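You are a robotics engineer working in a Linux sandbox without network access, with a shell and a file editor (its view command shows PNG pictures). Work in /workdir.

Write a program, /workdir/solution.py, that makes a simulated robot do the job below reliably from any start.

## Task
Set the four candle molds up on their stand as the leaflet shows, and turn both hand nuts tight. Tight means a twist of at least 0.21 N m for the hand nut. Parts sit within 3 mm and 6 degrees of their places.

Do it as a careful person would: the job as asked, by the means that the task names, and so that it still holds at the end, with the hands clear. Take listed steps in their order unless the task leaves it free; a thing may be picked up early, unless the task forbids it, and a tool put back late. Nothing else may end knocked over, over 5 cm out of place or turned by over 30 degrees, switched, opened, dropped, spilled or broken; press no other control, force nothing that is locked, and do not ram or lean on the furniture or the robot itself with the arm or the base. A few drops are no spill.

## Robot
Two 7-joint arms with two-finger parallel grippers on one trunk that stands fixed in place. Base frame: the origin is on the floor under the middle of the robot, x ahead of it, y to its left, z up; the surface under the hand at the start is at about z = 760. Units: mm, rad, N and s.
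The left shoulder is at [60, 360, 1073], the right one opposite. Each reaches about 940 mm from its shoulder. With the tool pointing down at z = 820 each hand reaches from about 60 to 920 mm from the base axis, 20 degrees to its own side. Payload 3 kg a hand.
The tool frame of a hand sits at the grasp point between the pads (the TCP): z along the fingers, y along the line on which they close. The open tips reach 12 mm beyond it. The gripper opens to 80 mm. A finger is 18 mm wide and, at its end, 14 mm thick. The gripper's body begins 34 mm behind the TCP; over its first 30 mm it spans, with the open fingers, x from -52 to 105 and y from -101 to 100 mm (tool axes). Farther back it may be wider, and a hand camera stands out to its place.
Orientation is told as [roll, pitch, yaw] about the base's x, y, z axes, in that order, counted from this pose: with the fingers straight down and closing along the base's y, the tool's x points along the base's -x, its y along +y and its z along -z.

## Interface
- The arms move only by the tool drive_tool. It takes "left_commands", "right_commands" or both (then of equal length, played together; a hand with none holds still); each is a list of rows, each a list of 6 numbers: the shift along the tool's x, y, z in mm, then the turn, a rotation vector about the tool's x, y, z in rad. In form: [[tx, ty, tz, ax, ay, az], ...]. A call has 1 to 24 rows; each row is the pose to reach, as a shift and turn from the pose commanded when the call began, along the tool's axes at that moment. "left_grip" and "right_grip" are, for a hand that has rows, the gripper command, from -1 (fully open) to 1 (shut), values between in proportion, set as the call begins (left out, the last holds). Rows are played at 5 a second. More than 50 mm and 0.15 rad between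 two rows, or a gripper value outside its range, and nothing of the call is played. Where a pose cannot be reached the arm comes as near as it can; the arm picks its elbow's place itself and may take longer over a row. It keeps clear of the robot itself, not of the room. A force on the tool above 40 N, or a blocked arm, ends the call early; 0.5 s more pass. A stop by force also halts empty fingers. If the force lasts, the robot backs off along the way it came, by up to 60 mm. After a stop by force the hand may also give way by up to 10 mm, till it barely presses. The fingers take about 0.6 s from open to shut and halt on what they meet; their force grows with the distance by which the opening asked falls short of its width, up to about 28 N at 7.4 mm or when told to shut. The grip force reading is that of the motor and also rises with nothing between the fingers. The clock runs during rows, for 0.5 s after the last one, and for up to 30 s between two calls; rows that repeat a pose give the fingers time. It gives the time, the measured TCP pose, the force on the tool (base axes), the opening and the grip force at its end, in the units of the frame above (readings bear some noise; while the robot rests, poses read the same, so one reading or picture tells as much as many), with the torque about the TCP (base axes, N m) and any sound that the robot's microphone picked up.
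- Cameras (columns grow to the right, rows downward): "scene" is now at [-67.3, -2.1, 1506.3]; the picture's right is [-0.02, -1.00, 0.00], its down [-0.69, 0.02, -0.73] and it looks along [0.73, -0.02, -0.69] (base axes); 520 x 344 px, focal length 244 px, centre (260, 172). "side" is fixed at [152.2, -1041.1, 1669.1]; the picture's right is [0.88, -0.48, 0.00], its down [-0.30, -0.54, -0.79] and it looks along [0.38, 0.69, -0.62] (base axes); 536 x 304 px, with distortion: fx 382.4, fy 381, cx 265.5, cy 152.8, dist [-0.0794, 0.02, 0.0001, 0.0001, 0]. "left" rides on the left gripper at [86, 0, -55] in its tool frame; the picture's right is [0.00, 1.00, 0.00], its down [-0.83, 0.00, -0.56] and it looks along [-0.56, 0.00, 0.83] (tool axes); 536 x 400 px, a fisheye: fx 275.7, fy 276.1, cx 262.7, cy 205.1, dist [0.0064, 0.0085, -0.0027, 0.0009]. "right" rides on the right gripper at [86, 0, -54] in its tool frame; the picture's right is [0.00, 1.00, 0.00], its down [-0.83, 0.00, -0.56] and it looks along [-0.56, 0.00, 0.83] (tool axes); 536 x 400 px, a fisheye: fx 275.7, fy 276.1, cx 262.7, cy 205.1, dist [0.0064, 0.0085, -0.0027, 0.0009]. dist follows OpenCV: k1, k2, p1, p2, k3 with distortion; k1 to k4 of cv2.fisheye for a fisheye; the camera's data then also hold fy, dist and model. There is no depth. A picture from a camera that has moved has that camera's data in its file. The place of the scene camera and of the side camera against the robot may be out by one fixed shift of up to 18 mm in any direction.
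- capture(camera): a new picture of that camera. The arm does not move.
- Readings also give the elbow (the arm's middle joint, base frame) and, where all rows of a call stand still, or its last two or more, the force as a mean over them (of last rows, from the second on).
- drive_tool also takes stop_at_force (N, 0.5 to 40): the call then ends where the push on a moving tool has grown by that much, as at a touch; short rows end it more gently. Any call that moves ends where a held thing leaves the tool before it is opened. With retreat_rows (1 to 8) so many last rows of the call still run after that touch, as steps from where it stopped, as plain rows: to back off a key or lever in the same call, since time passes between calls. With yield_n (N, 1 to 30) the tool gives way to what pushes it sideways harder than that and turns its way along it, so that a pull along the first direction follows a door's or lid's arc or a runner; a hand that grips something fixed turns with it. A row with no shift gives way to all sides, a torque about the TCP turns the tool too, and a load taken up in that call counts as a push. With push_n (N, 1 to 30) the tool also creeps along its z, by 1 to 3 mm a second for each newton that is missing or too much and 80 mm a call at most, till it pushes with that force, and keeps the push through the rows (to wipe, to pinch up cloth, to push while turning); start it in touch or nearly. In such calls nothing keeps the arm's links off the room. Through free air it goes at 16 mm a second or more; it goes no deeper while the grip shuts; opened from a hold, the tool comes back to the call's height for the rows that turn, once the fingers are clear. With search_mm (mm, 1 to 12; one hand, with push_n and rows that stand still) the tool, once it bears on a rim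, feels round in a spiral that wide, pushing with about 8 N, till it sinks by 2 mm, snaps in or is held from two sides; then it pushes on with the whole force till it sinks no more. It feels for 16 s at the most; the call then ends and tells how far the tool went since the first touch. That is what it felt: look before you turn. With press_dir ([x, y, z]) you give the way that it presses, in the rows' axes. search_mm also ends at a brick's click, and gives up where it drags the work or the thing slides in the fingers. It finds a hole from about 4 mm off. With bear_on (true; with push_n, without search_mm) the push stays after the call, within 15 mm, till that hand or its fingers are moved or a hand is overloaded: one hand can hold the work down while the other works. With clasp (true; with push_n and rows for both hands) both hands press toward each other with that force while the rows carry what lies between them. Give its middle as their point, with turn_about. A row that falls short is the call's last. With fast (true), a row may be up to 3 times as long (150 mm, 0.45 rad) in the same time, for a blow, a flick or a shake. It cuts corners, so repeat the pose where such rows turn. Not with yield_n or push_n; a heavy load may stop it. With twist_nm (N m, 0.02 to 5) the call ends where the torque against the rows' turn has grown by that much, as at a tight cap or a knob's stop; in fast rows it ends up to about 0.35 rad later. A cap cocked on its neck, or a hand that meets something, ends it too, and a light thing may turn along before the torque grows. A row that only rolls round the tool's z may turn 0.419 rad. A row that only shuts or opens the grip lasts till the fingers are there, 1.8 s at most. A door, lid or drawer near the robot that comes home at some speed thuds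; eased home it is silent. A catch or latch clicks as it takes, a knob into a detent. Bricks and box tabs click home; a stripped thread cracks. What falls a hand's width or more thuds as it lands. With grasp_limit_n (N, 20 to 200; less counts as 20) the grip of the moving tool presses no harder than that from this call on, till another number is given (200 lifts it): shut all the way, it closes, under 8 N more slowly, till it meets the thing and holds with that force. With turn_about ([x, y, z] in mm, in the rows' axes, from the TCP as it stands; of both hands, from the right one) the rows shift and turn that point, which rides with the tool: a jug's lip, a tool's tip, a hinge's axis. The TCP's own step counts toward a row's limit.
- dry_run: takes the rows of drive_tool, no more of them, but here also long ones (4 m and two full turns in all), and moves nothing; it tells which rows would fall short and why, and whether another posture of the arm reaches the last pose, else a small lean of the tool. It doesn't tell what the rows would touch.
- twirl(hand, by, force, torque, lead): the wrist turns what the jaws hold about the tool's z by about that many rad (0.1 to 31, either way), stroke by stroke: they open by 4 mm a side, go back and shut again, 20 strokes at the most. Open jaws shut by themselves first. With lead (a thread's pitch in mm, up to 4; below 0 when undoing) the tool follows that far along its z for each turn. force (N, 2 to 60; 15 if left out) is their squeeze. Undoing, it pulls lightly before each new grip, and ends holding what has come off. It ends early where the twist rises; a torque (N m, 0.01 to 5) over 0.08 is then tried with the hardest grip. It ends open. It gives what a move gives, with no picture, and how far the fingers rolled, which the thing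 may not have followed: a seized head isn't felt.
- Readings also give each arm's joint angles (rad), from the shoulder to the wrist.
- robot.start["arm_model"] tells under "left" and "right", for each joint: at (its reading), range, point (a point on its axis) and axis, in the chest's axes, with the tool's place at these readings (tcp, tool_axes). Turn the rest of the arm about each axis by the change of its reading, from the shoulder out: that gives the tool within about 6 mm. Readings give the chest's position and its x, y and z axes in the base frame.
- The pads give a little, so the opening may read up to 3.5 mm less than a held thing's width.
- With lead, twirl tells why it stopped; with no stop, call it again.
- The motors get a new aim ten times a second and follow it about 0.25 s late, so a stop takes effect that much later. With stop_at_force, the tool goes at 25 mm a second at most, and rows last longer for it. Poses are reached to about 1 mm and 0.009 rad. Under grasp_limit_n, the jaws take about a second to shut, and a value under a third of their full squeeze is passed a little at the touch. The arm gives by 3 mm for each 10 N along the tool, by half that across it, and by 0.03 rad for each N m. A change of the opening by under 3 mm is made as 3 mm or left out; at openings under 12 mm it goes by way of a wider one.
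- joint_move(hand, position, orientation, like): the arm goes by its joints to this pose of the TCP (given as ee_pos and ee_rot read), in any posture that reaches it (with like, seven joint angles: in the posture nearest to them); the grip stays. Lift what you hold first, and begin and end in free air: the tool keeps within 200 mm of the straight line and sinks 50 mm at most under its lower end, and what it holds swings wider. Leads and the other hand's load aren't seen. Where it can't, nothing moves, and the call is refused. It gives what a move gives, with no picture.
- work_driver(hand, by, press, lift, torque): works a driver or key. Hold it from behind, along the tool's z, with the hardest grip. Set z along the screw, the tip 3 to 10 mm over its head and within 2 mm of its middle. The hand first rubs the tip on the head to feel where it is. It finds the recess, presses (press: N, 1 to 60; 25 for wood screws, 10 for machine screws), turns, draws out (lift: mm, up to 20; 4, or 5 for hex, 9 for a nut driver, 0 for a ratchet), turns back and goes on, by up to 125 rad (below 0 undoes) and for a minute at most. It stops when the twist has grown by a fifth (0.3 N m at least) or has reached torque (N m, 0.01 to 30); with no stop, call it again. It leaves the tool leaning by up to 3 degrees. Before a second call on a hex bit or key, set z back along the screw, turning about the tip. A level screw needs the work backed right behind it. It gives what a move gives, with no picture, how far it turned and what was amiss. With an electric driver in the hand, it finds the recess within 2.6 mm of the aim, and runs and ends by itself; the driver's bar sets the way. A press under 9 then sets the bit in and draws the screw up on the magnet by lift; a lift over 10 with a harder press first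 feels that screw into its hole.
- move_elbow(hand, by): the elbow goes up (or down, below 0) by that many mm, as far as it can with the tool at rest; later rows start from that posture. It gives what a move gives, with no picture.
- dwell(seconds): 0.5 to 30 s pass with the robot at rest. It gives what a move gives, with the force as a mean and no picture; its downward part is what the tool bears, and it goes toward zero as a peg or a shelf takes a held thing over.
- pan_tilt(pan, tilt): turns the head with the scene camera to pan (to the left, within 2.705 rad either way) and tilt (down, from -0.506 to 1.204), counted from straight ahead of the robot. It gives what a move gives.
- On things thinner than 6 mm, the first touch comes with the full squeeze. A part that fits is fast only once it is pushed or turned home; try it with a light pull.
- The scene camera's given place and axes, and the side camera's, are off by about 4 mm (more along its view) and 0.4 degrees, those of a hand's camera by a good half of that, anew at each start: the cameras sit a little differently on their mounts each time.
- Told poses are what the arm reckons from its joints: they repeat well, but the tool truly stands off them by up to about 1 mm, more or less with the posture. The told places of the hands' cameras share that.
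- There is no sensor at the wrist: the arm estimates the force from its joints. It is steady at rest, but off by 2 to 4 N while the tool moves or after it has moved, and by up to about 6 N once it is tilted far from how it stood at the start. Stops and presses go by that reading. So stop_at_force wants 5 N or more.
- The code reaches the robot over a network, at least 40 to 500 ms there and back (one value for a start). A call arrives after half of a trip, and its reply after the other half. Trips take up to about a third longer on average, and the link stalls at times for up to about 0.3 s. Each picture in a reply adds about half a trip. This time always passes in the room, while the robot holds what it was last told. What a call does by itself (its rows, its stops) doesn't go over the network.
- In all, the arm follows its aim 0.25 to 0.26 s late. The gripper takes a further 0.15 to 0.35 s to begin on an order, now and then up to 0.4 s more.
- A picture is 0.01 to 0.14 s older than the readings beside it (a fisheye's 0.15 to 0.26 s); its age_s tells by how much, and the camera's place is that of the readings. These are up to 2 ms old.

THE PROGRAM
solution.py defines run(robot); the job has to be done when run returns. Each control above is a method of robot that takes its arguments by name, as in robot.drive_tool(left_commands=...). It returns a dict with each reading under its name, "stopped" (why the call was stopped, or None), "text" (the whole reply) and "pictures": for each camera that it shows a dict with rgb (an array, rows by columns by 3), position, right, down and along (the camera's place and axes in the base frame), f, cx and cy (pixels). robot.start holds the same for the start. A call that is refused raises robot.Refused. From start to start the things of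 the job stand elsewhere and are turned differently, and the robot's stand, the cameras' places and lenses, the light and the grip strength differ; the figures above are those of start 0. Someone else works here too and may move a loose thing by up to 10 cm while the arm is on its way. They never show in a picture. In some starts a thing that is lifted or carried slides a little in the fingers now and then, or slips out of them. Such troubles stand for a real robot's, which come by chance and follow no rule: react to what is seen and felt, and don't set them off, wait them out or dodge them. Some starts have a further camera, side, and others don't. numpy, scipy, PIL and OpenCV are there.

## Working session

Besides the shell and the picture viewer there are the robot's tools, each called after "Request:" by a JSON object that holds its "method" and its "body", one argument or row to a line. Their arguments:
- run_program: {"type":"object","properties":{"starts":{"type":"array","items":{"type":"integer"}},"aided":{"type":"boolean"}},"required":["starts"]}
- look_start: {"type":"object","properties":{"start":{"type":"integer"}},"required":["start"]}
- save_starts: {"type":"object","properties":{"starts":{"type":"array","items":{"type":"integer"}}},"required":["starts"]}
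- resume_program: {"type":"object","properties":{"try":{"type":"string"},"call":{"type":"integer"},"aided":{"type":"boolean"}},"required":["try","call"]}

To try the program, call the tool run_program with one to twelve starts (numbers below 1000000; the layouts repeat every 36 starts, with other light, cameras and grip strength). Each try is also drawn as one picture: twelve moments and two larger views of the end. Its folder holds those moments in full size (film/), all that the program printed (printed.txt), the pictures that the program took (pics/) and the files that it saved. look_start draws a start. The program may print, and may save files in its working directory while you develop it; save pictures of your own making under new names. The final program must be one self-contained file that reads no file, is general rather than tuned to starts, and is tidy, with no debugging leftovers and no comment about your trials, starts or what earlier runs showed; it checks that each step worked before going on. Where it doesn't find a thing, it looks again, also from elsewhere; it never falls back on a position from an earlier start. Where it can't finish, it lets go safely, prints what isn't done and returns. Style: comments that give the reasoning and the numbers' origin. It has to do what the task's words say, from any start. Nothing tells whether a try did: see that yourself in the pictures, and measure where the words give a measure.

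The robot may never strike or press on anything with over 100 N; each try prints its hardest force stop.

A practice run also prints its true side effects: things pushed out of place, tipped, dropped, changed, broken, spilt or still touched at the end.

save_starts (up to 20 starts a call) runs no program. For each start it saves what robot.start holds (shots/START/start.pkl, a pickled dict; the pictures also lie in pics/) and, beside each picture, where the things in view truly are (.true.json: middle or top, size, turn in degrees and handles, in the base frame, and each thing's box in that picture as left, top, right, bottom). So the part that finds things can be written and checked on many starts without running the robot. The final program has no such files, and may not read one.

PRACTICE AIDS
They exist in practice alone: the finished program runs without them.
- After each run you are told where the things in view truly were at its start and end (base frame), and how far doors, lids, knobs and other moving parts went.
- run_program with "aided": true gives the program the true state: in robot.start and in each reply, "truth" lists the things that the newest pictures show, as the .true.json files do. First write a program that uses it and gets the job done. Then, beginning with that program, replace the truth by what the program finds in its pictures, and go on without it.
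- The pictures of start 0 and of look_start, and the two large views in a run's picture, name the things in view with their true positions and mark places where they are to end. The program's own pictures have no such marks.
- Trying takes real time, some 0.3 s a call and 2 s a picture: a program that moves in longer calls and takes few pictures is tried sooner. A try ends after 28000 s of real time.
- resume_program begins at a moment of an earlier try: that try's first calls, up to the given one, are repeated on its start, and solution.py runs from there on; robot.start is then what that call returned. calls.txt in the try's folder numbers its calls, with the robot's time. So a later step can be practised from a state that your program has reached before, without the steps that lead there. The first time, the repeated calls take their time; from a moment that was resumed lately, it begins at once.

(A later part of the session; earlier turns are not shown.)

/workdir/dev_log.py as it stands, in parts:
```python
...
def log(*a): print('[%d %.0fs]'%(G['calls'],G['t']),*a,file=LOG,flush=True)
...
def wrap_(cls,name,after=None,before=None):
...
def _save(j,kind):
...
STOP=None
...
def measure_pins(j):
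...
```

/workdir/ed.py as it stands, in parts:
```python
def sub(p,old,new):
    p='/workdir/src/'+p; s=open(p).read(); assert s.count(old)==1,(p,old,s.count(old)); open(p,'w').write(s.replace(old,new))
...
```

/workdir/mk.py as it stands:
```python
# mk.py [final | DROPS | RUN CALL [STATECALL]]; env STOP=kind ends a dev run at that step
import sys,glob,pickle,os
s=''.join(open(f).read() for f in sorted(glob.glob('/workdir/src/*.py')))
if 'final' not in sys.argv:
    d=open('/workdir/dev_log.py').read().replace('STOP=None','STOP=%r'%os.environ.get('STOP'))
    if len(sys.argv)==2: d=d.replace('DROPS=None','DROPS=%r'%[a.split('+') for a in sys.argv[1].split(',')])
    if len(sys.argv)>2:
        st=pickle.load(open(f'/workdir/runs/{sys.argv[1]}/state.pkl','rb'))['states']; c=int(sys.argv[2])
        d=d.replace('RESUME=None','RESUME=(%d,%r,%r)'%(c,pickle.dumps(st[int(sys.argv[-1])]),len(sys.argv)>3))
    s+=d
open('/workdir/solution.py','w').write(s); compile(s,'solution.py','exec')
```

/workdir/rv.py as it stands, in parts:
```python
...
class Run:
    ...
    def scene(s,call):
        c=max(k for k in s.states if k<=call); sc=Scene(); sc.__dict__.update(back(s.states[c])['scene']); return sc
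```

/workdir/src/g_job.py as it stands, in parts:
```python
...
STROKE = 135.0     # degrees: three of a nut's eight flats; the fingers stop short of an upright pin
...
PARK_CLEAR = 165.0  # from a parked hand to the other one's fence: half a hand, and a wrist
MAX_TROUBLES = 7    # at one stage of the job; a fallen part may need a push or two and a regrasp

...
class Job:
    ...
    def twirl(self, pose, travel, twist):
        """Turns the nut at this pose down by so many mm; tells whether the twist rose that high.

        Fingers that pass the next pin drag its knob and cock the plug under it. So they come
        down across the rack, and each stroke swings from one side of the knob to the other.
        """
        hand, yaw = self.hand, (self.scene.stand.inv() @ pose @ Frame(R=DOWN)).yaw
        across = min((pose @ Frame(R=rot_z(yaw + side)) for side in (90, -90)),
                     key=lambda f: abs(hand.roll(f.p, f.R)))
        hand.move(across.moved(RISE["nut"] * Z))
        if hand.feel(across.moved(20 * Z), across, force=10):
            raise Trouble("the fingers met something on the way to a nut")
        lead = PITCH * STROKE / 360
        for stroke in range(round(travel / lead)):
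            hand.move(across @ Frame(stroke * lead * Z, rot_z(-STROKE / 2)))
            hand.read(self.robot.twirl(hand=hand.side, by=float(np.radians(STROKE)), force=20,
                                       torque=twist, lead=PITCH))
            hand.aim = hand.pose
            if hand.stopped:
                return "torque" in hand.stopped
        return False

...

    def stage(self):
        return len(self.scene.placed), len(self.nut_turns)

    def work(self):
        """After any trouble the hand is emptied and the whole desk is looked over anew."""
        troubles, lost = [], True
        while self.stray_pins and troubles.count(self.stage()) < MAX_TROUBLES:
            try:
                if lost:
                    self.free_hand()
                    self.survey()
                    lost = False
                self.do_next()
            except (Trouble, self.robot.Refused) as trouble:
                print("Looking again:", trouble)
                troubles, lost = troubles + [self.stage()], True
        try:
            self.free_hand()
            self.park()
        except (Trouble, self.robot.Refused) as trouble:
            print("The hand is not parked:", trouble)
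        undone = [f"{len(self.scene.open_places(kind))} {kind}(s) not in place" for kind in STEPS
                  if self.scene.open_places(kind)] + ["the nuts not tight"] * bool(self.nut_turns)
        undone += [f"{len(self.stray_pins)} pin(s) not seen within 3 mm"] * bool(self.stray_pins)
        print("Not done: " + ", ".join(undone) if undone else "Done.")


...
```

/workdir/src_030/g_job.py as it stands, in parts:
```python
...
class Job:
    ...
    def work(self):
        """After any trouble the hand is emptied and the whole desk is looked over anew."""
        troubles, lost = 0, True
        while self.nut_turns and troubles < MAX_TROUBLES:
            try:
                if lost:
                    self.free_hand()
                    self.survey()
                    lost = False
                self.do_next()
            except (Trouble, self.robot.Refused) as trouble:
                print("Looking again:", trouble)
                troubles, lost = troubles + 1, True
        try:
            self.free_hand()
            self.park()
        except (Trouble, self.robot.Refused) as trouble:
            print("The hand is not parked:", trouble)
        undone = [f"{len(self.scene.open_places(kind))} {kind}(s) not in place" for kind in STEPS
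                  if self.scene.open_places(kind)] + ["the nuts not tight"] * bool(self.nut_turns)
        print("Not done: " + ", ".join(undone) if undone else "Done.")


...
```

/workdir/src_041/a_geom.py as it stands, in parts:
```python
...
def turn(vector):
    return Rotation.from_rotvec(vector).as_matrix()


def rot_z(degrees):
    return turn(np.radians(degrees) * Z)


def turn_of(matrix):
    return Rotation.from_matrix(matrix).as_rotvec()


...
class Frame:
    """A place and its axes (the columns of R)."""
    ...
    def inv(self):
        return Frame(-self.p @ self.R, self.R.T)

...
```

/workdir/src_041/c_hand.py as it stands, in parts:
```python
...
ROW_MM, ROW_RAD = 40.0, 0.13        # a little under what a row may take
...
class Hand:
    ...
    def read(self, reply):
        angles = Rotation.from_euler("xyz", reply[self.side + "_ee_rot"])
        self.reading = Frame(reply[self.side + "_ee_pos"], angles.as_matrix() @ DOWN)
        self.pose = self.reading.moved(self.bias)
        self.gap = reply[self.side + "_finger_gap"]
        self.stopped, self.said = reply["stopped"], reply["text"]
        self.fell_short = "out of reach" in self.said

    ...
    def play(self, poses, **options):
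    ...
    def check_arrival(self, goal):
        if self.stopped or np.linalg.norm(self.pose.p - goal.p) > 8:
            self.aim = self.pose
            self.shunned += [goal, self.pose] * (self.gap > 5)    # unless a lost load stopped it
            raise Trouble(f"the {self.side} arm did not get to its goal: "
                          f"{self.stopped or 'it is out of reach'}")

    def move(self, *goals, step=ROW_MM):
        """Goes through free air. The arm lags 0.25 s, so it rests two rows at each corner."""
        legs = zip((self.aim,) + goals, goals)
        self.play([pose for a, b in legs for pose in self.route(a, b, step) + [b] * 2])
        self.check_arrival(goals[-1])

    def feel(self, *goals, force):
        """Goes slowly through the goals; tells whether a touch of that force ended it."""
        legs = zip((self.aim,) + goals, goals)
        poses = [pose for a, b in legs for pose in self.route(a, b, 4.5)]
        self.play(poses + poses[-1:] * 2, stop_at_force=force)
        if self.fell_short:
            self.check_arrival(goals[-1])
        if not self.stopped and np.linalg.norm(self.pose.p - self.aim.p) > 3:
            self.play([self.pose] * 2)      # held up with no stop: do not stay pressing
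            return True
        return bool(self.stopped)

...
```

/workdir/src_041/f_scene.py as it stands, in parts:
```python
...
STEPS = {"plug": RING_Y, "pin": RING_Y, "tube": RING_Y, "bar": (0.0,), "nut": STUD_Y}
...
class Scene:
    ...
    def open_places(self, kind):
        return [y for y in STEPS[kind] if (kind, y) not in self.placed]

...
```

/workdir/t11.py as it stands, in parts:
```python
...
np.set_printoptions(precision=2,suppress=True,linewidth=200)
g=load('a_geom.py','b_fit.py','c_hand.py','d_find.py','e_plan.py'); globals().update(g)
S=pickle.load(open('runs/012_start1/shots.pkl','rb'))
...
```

View /workdir/runs/041_start335/film.png

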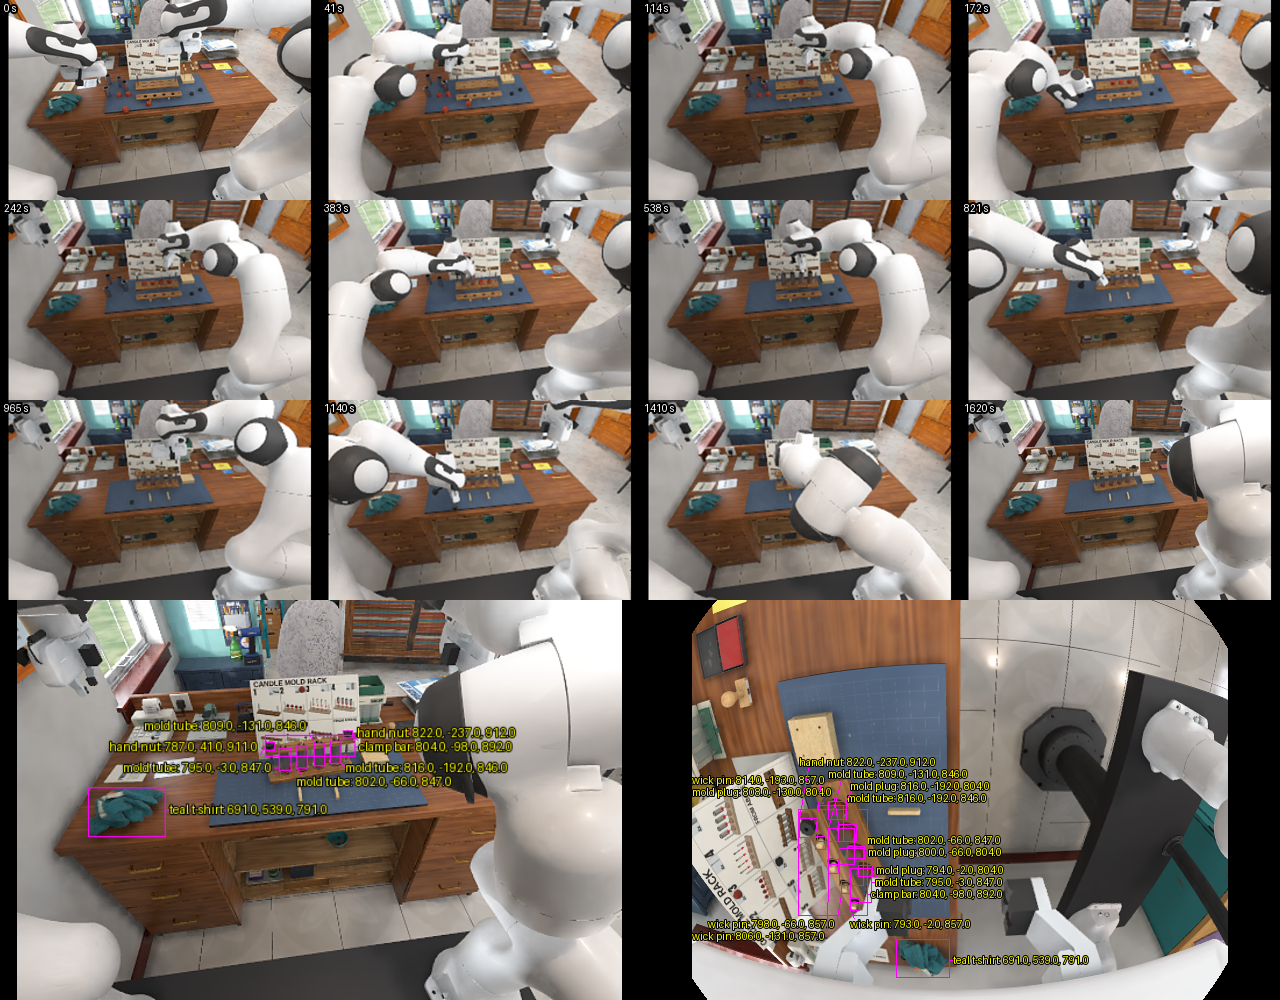

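```bash
cd /workdir && python3 - <<'E'
from ed import *
sub('c_hand.py','''    def feel(self, *goals, force):
''','''    def spin(self, goal):
        """Rolls to a pose by under half a turn. Unlike a route, it never bows off the axis."""
        step = self.aim.inv() @ goal
        count = int(np.linalg.norm(turn_of(step.R)) / ROW_RAD) + 1
        self.play([self.aim @ Frame(t * step.p, turn(t * turn_of(step.R)))
                   for t in np.arange(1, count + 1) / count] + [goal] * 2)
        self.check_arrival(goal)

    def feel(self, *goals, force):
''')
sub('g_job.py',"hand.move(across @ Frame(stroke * lead * Z, rot_z(-STROKE / 2)))","hand.spin(across @ Frame(stroke * lead * Z, rot_z(-STROKE / 2)))")
sub('g_job.py','''    def stage(self):
        return len(self.scene.placed), len(self.nut_turns)

''','''    def steps_left(self):
        return sum(len(self.scene.open_places(kind)) for kind in STEPS) + len(self.nut_turns)

''')
sub('g_job.py','''        troubles, lost = [], True
        while self.stray_pins and troubles.count(self.stage()) < MAX_TROUBLES:
''','''        fewest, troubles, lost = self.steps_left(), 0, True
        while self.stray_pins and troubles < MAX_TROUBLES:
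''')
sub('g_job.py','''                troubles, lost = troubles + [self.stage()], True
''','''                troubles, lost = troubles + 1, True
            if self.steps_left() < fewest:
                fewest, troubles = self.steps_left(), 0
''')
sub('g_job.py',"MAX_TROUBLES = 7    # at one stage of the job; a fallen part may need a push or two and a regrasp","MAX_TROUBLES = 9    # with no headway; a fallen part may need a push or two and a few regrasps")
E
cat dev_log.py; grep -n "def fit" -A75 src/b_fit.py | head -150
```

```text
# ======== development harness ========
import pickle, time, os, traceback, sys
NAME={'plug':'mold plug','tube':'mold tube','nut':'hand nut','pin':'wick pin','bar':'clamp bar','stand':'mold stand'}
LOG=open('log.txt','w'); G={'truth':[],'calls':0,'t':0,'elbow':0,'views':[]}
def log(*a): print('[%d %.0fs]'%(G['calls'],G['t']),*a,file=LOG,flush=True)
np.set_printoptions(precision=1,suppress=True,linewidth=200)
class Spy:
    def __init__(s,r): s.r=r; s.start=r.start; s.Refused=r.Refused
    def __getattr__(s,n):
        def call(**k):
            G['calls']+=1; r=getattr(s.r,n)(**k); G['t']=r.get('time',G['t'])
            if 'truth' in r and n=='capture': G['truth']=r['truth']
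            if 'left_elbow' in r: G['elbow']=max(G['elbow'],r['left_elbow'][1])
            if r['stopped'] and 'stop_at_force' not in k or n=='twirl': log('  stop',n,r['stopped'],[l for l in r['text'].split('\n') if 'rolled' in l or 'strokes' in l],*([r[k['hand']+'_ee_pos'],r[k['hand']+'_torque']] if n=='twirl' else []))
            for l in r['text'].split('\n'):
                if 'sound' in l or 'heard' in l or 'left the' in l: log('  SOUND',l)
            return r
        return call
def true_near(kind,frame):
    c=frame.out(Z*({'stand':69}.get(kind) or HEIGHT[kind]/2)); T=[t for t in G['truth'] if t['name']==NAME.get(kind) and 'size' in t]
    if not T: return ''
    t=min(T,key=lambda t:np.linalg.norm(np.array(t['centre'])-c)); return 'err %s tilt %.1f/%d'%(c-t['centre'],frame.tilt,t['tilt'])
_fit=fit
def fit(views,kind,*a,**k):
    f=_fit(views,kind,*a,**k); f.serial=G['n']=G.get('n',0)+1; G[kind]=f; return f
_lp=leaning_pin
def leaning_pin(*a):
    G['pin']=f=_lp(*a); return f
_bp=best_pose
def best_pose(v,kind,*a):
    f=_bp(v,kind,*a)
    if f: G[kind]=f
    return f
def wrap_(cls,name,after=None,before=None):
    f=getattr(cls,name)
    def g(s,*a,**k):
        if before: before(s,*a,**k)
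        try: r=f(s,*a,**k)
        except Trouble as e:
            if after and cls is Scene: log('  FAIL',name,e,{k:'%.2f/%d'%(G[k].score,G[k].count) for k in HEIGHT if k in G})
            raise
        if after: after(s,r,*a,**k)
        return r
    setattr(cls,name,g)
sc=lambda k:'%.2f/%d'%(G[k].score,G[k].count)
def _look(h,v): G['views'].append(dict(call=G['calls'],side=h.side,tool=(v.tool.p,v.tool.R),gap=v.gap,mount=(h.mount.p,h.mount.R)))
wrap_(Hand,'look',_look)
wrap_(Hand,'feel',lambda h,r,*g,force:log('   feel',force,r,'off',h.pose.p-g[-1].p,'gap',h.gap,(h.stopped or '')[:60] if r and 'touch' not in (h.stopped or '') else ''))
wrap_(Scene,'follow',lambda s,r,p,v:log('   follow',p.kind,p.frame.p,sc(p.kind),true_near(p.kind,p.frame)))
wrap_(Scene,'follow_stand',lambda s,r,*a:log('   stand',s.stand.p,'%.2f'%s.stand.yaw,sc('stand')))
wrap_(Scene,'see_placed',lambda s,r,v,k,y,*a:log('   placed',k,y,r,(s.placed[k,y].p if r else s.stand.into(G[k].frame.p))-[0,y,SEAT[k]],sc(k),true_near(k,s.stand@s.placed[k,y]) if r else ''))
wrap_(Job,'see_load',lambda j,r,v:log('   load',j.load.frame.p,sc(j.load.kind),(v.tool@j.load.frame).p,true_near(j.load.kind,v.tool@j.load.frame)))
wrap_(Scene,'see_stuck',lambda s,r,v,k,y:log('   stuck?',k,y,sc(k)))
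wrap_(Job,'calibrate',lambda j,r,v:log(' calib',j.hand.side,j.hand.mount.p,G['stand'].frame.p,sc('stand')))
wrap_(Job,'inspect',lambda j,r,p,up:log(' inspect',p.kind,p.middle,'%.0f'%p.frame.tilt,up,sc(p.kind)))
wrap_(Job,'survey',lambda j,r:log('SURVEY board',j.scene.board.p,'block',j.scene.block.p,' '.join('%s(%d,%d,%d|%d)'%(p.kind,*p.middle,p.frame.tilt) for p in j.scene.loose),'missing',{k:j.scene.missing(k) for k in STEPS if j.scene.missing(k)}))
def _save(j,kind):
    hs=[{k:v for k,v in h.__dict__.items() if k!='robot'} for h in(j.right,j.left)]
    def plain(o):
        if isinstance(o,Frame): return ('F',o.p,o.R)
        if isinstance(o,Part): return ('P',plain(o.__dict__))
        if isinstance(o,dict): return {k:plain(v) for k,v in o.items()}
        if isinstance(o,(list,tuple)): return type(o)(plain(v) for v in o)
        return o
    G.setdefault('states',{})[G['calls']]=plain(dict(hands=hs,scene=j.scene.__dict__,side=j.hand.side,turns=j.nut_turns))
def _move(j,m,kind):
    if m is None: return log('MOVE none',kind)
    log('MOVE',m.part.kind,m.hand.side,m.part.middle,'->',m.place if m.place is not None else m.put.p,'cost %.1f'%m.cost,'yaw %.0f->%.0f'%((m.frame@m.grip).yaw,m.put.yaw),'lean %.0f'%np.degrees(np.arctan2(-m.grip.R[2,0],-m.grip.R[2,2])))
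wrap_(Job,'next_move',_move,_save)
wrap_(Job,'turn_nut',before=lambda j,y,t:(_save(j,0),log('MOVE turn',y,t)))
_mv=Hand.move
def _fr(h,f): return '%s yaw %.0f z %s roll %.0f slack %.0f'%(f.p,f.yaw,np.round(f.R[:,2]*100),h.roll(f.p,f.R),h.slack(f.p,f.R[:,2]))
def _mvlog(h,*goals,**k):
    a=h.aim
    try: _mv(h,*goals,**k)
    except Trouble:
        log('  STUCK from',_fr(h,a),'at',_fr(h,h.pose),'goals',[_fr(h,g) for g in goals],[l for l in h.said.split('\n') if not l.startswith(('chest','head','right_' if h.sign>0 else 'left_'))]); raise
    if G.get('dry'): log('  moved',_fr(h,h.pose),[l for l in h.said.split('\n') if l.startswith((h.side+'_joint',h.side+'_elbow'))])
Hand.move=_mvlog
_print=print
def print(*a,**k):
    _print(*a,**k)
    if 'file' not in k: log('PRINT',*a)
wrap_(Job,'push_clear',lambda j,r,k:log('PUSHED',k,j.hand.side,j.hand.aim.p))
wrap_(Job,'draw_stand_near',lambda j,r:log('DRAWN',j.scene.stand.p,j.scene.stand.yaw),lambda j:log('DRAW',j.scene.stand.p,j.scene.stand.yaw))
_ws=Job.ways_to_stud
def _ways(j,y):
    if G.get('drops',{}).pop('draw',None): return []
    return _ws(j,y)
Job.ways_to_stud=_ways
STOP=None
_step=Job.do_next
def _next(j):
    if STOP and j.scene.step()==STOP: j.nut_turns=[]; return
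    _step(j)
Job.do_next=_next
DROPS=None
_ins=Job.insert
def _insert(j,y,pose):
    kind,h=j.load.kind,j.hand; n=G.setdefault('carried',{}); n[kind]=n.get(kind,0)+1
    if G.get('drops',{}).get(kind)==n[kind]:
        rng=G['rng']; over=j.aloft(j.holding(j.scene.seat(kind,y),pose,0)); top=j.aloft(h.aim,over)
        way=h.route(h.aim,top,ROW_MM)+[top]*2+h.route(top,over,ROW_MM); i=int(rng.integers(0,max(1,int(.7*len(way)))))
        if kind=='bar': i=min(i,2)
        if i: h.play(way[:i])
        log('FORCED DROP',kind,h.pose.p)
        if not h.stopped: h.play((way[i:]+way[-1:]*4)[:5],**{h.side+'_grip':float(np.clip(1-(WIDTH[kind]+25)/40,-1,1))})
        h.grip(0); raise Trouble('forced drop')
    return _ins(j,y,pose)
Job.insert=_insert
def measure_pins(j):
    sc=j.scene; j.use(j.right); j.hand.grip(80); others=[t for t in sc.things() if t[0] not in ('pin','nut')]; was=dict(sc.placed)
    views=[j.look_from(sc.stand.out((dx,y,185)),yaw,lean) for dx,y,yaw,lean in
        ((-40,-130,0,0),(-10,-150,70,0),(0,-110,150,-20),(-40,-64,0,10),(-10,-80,70,0),(0,-40,150,-20),(-10,-10,70,0),(0,30,150,-25),
         (-40,0,0,10),(-20,60,70,-10),(-40,64,0,0),(-50,130,0,-5),(-40,130,-50,-5),(-20,50,-50,0),(-20,-30,-50,0),(-20,-110,-50,0))]
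    f=fit(views,'stand',sc.stand,freedom((6,6,4),(0,0,2)),sc.things('stand'),(8,6,4,2.5,2,2),mount=j.hand.mount); sc.stand=f.frame
    for v in views: v.eye=v.told@f.mount
    for y in RING_Y:
        near=nearest_views(views,sc.stand.out((0,y,137)),8); sc.see_placed(near,'plug',y)
        rel=sc.stand.inv()@leaning_pin(near,sc.seat('pin',y),sc.things(('pin',y))).frame; mid=rel.out(61*Z)[:2]-[0,y]; a=was['pin',y]
        hd=lambda f:np.degrees(np.arctan2(f.R[1,2],f.R[0,2]))
        log('PIN %+4d middle %.2f | lean at release %.1f toward %.0f, at end %.1f toward %.0f'%(y,np.linalg.norm(mid),a.tilt,hd(a),rel.tilt,hd(rel)))
    j.park()
RESUME=None
def run(robot):
    j=Job(Spy(robot)); t=time.process_time()
    if DROPS and not RESUME:
        G['rng']=rng=np.random.default_rng(int(robot.start['pictures']['scene']['rgb'].astype(int).sum()))
        G['drops']={k:int(rng.integers(1,len(STEPS.get(k,[0]))+1)) for k in DROPS[int(rng.integers(len(DROPS)))]}; log('DROPS',G['drops'])
    if RESUME:
        def back(o):
            if isinstance(o,tuple) and o and isinstance(o[0],str) and o[0]=='F': return Frame(o[1],o[2])
            if isinstance(o,tuple) and o and isinstance(o[0],str) and o[0]=='P': p=Part.__new__(Part); p.__dict__.update(back(o[1])); return p
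            if isinstance(o,dict): return {k:back(v) for k,v in o.items()}
            if isinstance(o,(list,tuple)): return type(o)(back(v) for v in o)
            return o
        s=back(pickle.loads(RESUME[1])); G['calls']=RESUME[0]
        for h,d in zip((j.right,j.left),s['hands']):
            h.__dict__.update(d)
            if RESUME[2]: h.read(robot.start); h.aim=h.pose
        j.scene.__dict__.update(s['scene']); j.hand=getattr(j,s['side']); j.calibrated=True; j.nut_turns=s.get('turns',j.nut_turns)
        if not RESUME[2]: real=j.survey; j.survey=lambda:setattr(j,'survey',real); free=j.free_hand; j.free_hand=lambda:setattr(j,'free_hand',free)
    try:
        j.work()
        if not j.nut_turns and not j.scene.step(): measure_pins(j)
    finally:
        log('END cpu %.0f'%(time.process_time()-t),'elbow',G['elbow'],sorted(j.scene.placed))
        pickle.dump(dict(views=G['views'],states=G.get('states')),open('state.pkl','wb'))
225:def fit(views, kind, frame, free, others=(), windows=(7, 4, 2.5, 2), pivot=None, mount=None):
226-    """Moves a part's model till its outline lies on the edges in the pictures.
227-
228-    With a mount given, the camera's seat on the hand is fitted too. Each picture
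229-    may then also be off a little by itself, since the arm's pose is only reckoned.
230-    """
231-    pivot = Z * (HEIGHT[kind] / 2 if pivot is None else pivot)
232-    calibrating = mount is not None
233-    seat = freedom((3, 3, 3), (0.4, 0.4, 0.4))
234-    jitter = freedom((0.2, 0.2, 0.2), (0.04, 0.04, 0.04))
235-    size = 6 + calibrating * 6 * (1 + len(views))
236-    total, score, count = np.zeros(size), 0.0, 0
237-    start, views = frame, [copy.copy(v) for v in views]
238-    for window in windows:
239-        rows, offsets, sures = [], [], []
240-        for i, view in enumerate(views):
241-            edges = visible_edges(view, kind, frame, others)
242-            if len(edges) == 0:
243-                continue
244-            offset, sure, gain = match_edges(view, edges, window)
245-            row = np.zeros((len(edges), size))
246-            row[:, :6] = np.hstack([gain, np.cross(edges[:, :3] - frame.out(pivot), gain)]) @ free
247-            if calibrating:
248-                lever = np.cross(edges[:, :3] - view.eye.p, gain)
249-                camera = -np.hstack([gain @ view.eye.R, lever @ view.eye.R])
250-                row[:, 6:12], row[:, 12 + 6 * i:18 + 6 * i] = camera @ seat, camera @ jitter
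251-            rows.append(row), offsets.append(offset), sures.append(sure)
252-        if not rows:
253-            return Fit(start, 0.0, 0, mount)
254-        rows, offset, sure = np.vstack(rows), np.hstack(offsets), np.hstack(sures)
255-        step = np.zeros(size)
256-        for scale in np.geomspace(window, max(0.5, window / 4), 5):
257-            weight = sure / (1 + ((offset - rows @ step) / scale) ** 2) ** 2
258-            step = np.linalg.solve(rows.T @ (rows * weight[:, None]) + np.eye(size),
259-                                   rows.T @ (offset * weight) - total)
260-        total += step
261-        change = free @ total[:6]
262-        frame = start.moved(spin=change[3:])
263-        frame.p = start.out(pivot) + change[:3] - frame.R @ pivot
264-        score = float(np.mean((np.abs(offset - rows @ step) < 1.2) & (sure > 0.15)))
265-        count = len(offset)
266-        if calibrating:
267-            change = seat @ total[6:12]
268-            fitted = mount @ Frame(change[:3], turn(change[3:]))
269-            for i, view in enumerate(views):
270-                own = jitter @ total[12 + 6 * i:18 + 6 * i]
271-                view.eye = view.told @ fitted @ Frame(own[:3], turn(own[3:]))
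272-    return Fit(frame, score, count, fitted if calibrating else None)
273-
274-
275-def rod_contrast(view, frame):
276-    """How well both sides of a pin's rod lie on edges. It mirrors the room, so one may mislead."""
277-    rows = limbs(frame.into(view.eye.p), ROD_R, 10, KNOB_FOOT, ANY, 2.0)
278-    inner, outer = view.sample(view.project(frame.out(
279-        [rows[:, :3] + d * rows[:, 6:9] for d in (-0.6, 0.6)])))
280-    return np.sqrt(np.linalg.norm(inner - outer, axis=-1)).reshape(2, -1).min(0).sum()
```

```bash
cd /workdir && python3 - <<'E'
s=open('dev_log.py').read()
s=s.replace("j.scene.step()==STOP: j.nut_turns=[]; return","j.scene.step()==STOP: j.stray_pins=[]; return")
i=s.index('def measure_pins'); k=s.index('RESUME=None')
s=s[:i]+"""wrap_(Job,'see_pins',lambda j,r:log('PINS',{y:(o.round(1).tolist(),round(float(np.linalg.norm(o)),2)) for y,o in r.items()}),lambda j:_save(j,0))
wrap_(Job,'tip_over',before=lambda j,y,w:log('MOVE tip',y,w))
"""+s[k:]
s=s.replace("        if not j.nut_turns and not j.scene.step(): measure_pins(j)\n","")
s=s.replace("r[k['hand']+'_torque']]","r[k['hand']+'_torque'],r[k['hand']+'_finger_gap'],round(r[k['hand']+'_joint angles'][6],2)]")
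open('dev_log.py','w').write(s)
E
python3 mk.py && ls runs/041_start347/pics | grep -c . && ls runs/041_start347/pics | grep png | tail -30 | tr '\n' ' '
```

```text
672
928_right.png 930_right.png 932_right.png 935_right.png 937_right.png 939_right.png 943_right.png 946_right.png 948_right.png 950_right.png 952_right.png 954_right.png 956_right.png 960_left.png 962_left.png 964_left.png 966_left.png 971_right.png 973_right.png 975_right.png 977_right.png 979_right.png 981_right.png 983_right.png 985_right.png 987_right.png 990_right.png 992_right.png 994_right.png 998_right.png 
```

Request:
{"method": "run_program", "body": {
  "starts": [331,335]
}}

```text
start 331: the program ran to its end; ended at 1231 s after 509 calls; force stops 0; side effects: none; picture: runs/042_start331/film.png
truly, at the start (base frame, mm): mold plug middle [748.0, 58.0, 784.0], turned 93.0 degrees; wick pin middle [860.0, -373.0, 837.0], turned -90.0 degrees; mold tube middle [834.0, 65.0, 812.0], turned -19.0 degrees; mold plug middle [720.0, 130.0, 784.0], turned -90.0 degrees; wick pin middle [858.0, -428.0, 837.0], turned -90.0 degrees; mold tube middle [797.0, 126.0, 812.0], turned -71.0 degrees; mold plug middle [625.0, 164.0, 784.0], turned -4.0 degrees; wick pin middle [812.0, -373.0, 837.0], turned -90.0 degrees; mold tube middle [837.0, 192.0, 812.0], turned 95.0 degrees; mold plug middle [582.0, -63.0, 784.0], turned -131.0 degrees; wick pin middle [811.0, -428.0, 837.0], turned -90.0 degrees; mold tube middle [748.0, 191.0, 812.0], turned -33.0 degrees; clamp bar middle [670.0, -160.0, 789.0], turned -90.0 degrees; hand nut middle [643.0, -376.0, 780.0], turned -142.0 degrees; hand nut middle [712.0, -485.0, 780.0], turned -54.0 degrees; blue project board middle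 [740.0, -160.0, 780.0], turned -90.0 degrees
truly, at the end (base frame, mm): mold plug middle [799.0, -64.0, 804.0], turned 123.0 degrees; wick pin middle [799.0, -66.0, 857.0], turned -96.0 degrees; mold tube middle [799.0, -255.0, 846.0], turned -120.0 degrees; mold plug middle [800.0, -127.0, 804.0], turned 180.0 degrees; wick pin middle [799.0, -125.0, 857.0], turned -102.0 degrees; mold tube middle [799.0, -191.0, 846.0], turned -162.0 degrees; mold plug middle [799.0, -256.0, 804.0], turned -164.0 degrees; wick pin middle [798.0, -193.0, 857.0], turned -79.0 degrees; mold tube middle [800.0, -63.0, 846.0], turned 165.0 degrees; mold plug middle [799.0, -191.0, 804.0], turned -141.0 degrees; wick pin middle [798.0, -258.0, 857.0], turned -59.0 degrees; mold tube middle [800.0, -127.0, 846.0], turned -62.0 degrees; clamp bar middle [799.0, -160.0, 891.0], turned -90.0 degrees; hand nut middle [798.0, -300.0, 904.0], turned -165.0 degrees; hand nut middle [799.0, -20.0, 904.0], turned 105.0 degrees; teal t-shirt middle [691.0, 489.0, 791.0], its own corners (two of the hem, then the upper outer ends) [[659.0, 478.0, 769.0], [685.0, 471.0, 761.0], [749.0, 403.0, 761.0], [664.0, 589.0, 762.0]], the middle of its top edge [735.0, 506.0, 762.0], 21% lying open
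Done.

start 335: the program ran to its end; ended at 1353 s after 582 calls; force stops 0; side effects: none; picture: runs/042_start335/film.png
truly, at the start (base frame, mm): mold plug middle [720.0, 105.0, 784.0], turned -90.0 degrees; wick pin middle [860.0, -323.0, 837.0], turned -90.0 degrees; mold tube middle [869.0, 250.0, 812.0], turned 113.0 degrees; mold plug middle [720.0, 169.0, 784.0], turned 105.0 degrees; wick pin middle [858.0, -378.0, 837.0], turned -90.0 degrees; mold tube middle [777.0, 122.0, 812.0], turned -86.0 degrees; mold plug middle [576.0, 120.0, 784.0], turned -154.0 degrees; wick pin middle [812.0, -323.0, 837.0], turned -90.0 degrees; mold tube middle [728.0, 243.0, 812.0], turned 6.0 degrees; mold plug middle [607.0, -32.0, 784.0], turned -77.0 degrees; wick pin middle [811.0, -378.0, 837.0], turned -90.0 degrees; mold tube middle [832.0, 163.0, 812.0], turned 11.0 degrees; clamp bar middle [670.0, -110.0, 789.0], turned -90.0 degrees; hand nut middle [665.0, -342.0, 780.0], turned -90.0 degrees; hand nut middle [698.0, -417.0, 780.0], turned 71.0 degrees; teal t-shirt middle [691.0, 539.0, 791.0], its own corners (two of the hem, then the upper outer ends) [[659.0, 528.0, 769.0], [685.0, 521.0, 761.0], [749.0, 453.0, 761.0], [664.0, 639.0, 762.0]], the middle of its top edge [735.0, 556.0, 762.0], 21% lying open
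truly, at the end (base frame, mm): mold plug middle [800.0, -78.0, 804.0], turned -159.0 degrees; wick pin middle [801.0, -15.0, 857.0], turned -49.0 degrees; mold tube middle [799.0, -207.0, 846.0], turned 10.0 degrees; mold plug middle [800.0, -16.0, 804.0], turned 126.0 degrees; wick pin middle [800.0, -81.0, 857.0], turned -57.0 degrees; mold tube middle [801.0, -78.0, 846.0], turned -85.0 degrees; mold plug middle [801.0, -143.0, 804.0], turned 176.0 degrees; wick pin middle [801.0, -145.0, 857.0], turned -70.0 degrees; mold tube middle [801.0, -142.0, 846.0], turned -34.0 degrees; mold plug middle [799.0, -207.0, 804.0], turned -7.0 degrees; wick pin middle [800.0, -206.0, 857.0], turned -62.0 degrees; mold tube middle [800.0, -16.0, 846.0], turned -67.0 degrees; clamp bar middle [798.0, -110.0, 891.0], turned -90.0 degrees; hand nut middle [800.0, 29.0, 905.0], turned -65.0 degrees; hand nut middle [799.0, -251.0, 904.0], turned -56.0 degrees; teal t-shirt middle [691.0, 539.0, 791.0], its own corners (two of the hem, then the upper outer ends) [[659.0, 528.0, 769.0], [685.0, 521.0, 761.0], [749.0, 453.0, 761.0], [664.0, 639.0, 762.0]], the middle of its top edge [735.0, 556.0, 762.0], 21% lying open
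Looking again: the right arm did not get to its goal: stopped in row 18 (right hand): the held thing left the tool; the commanded pose is now the measured one
Done.
```

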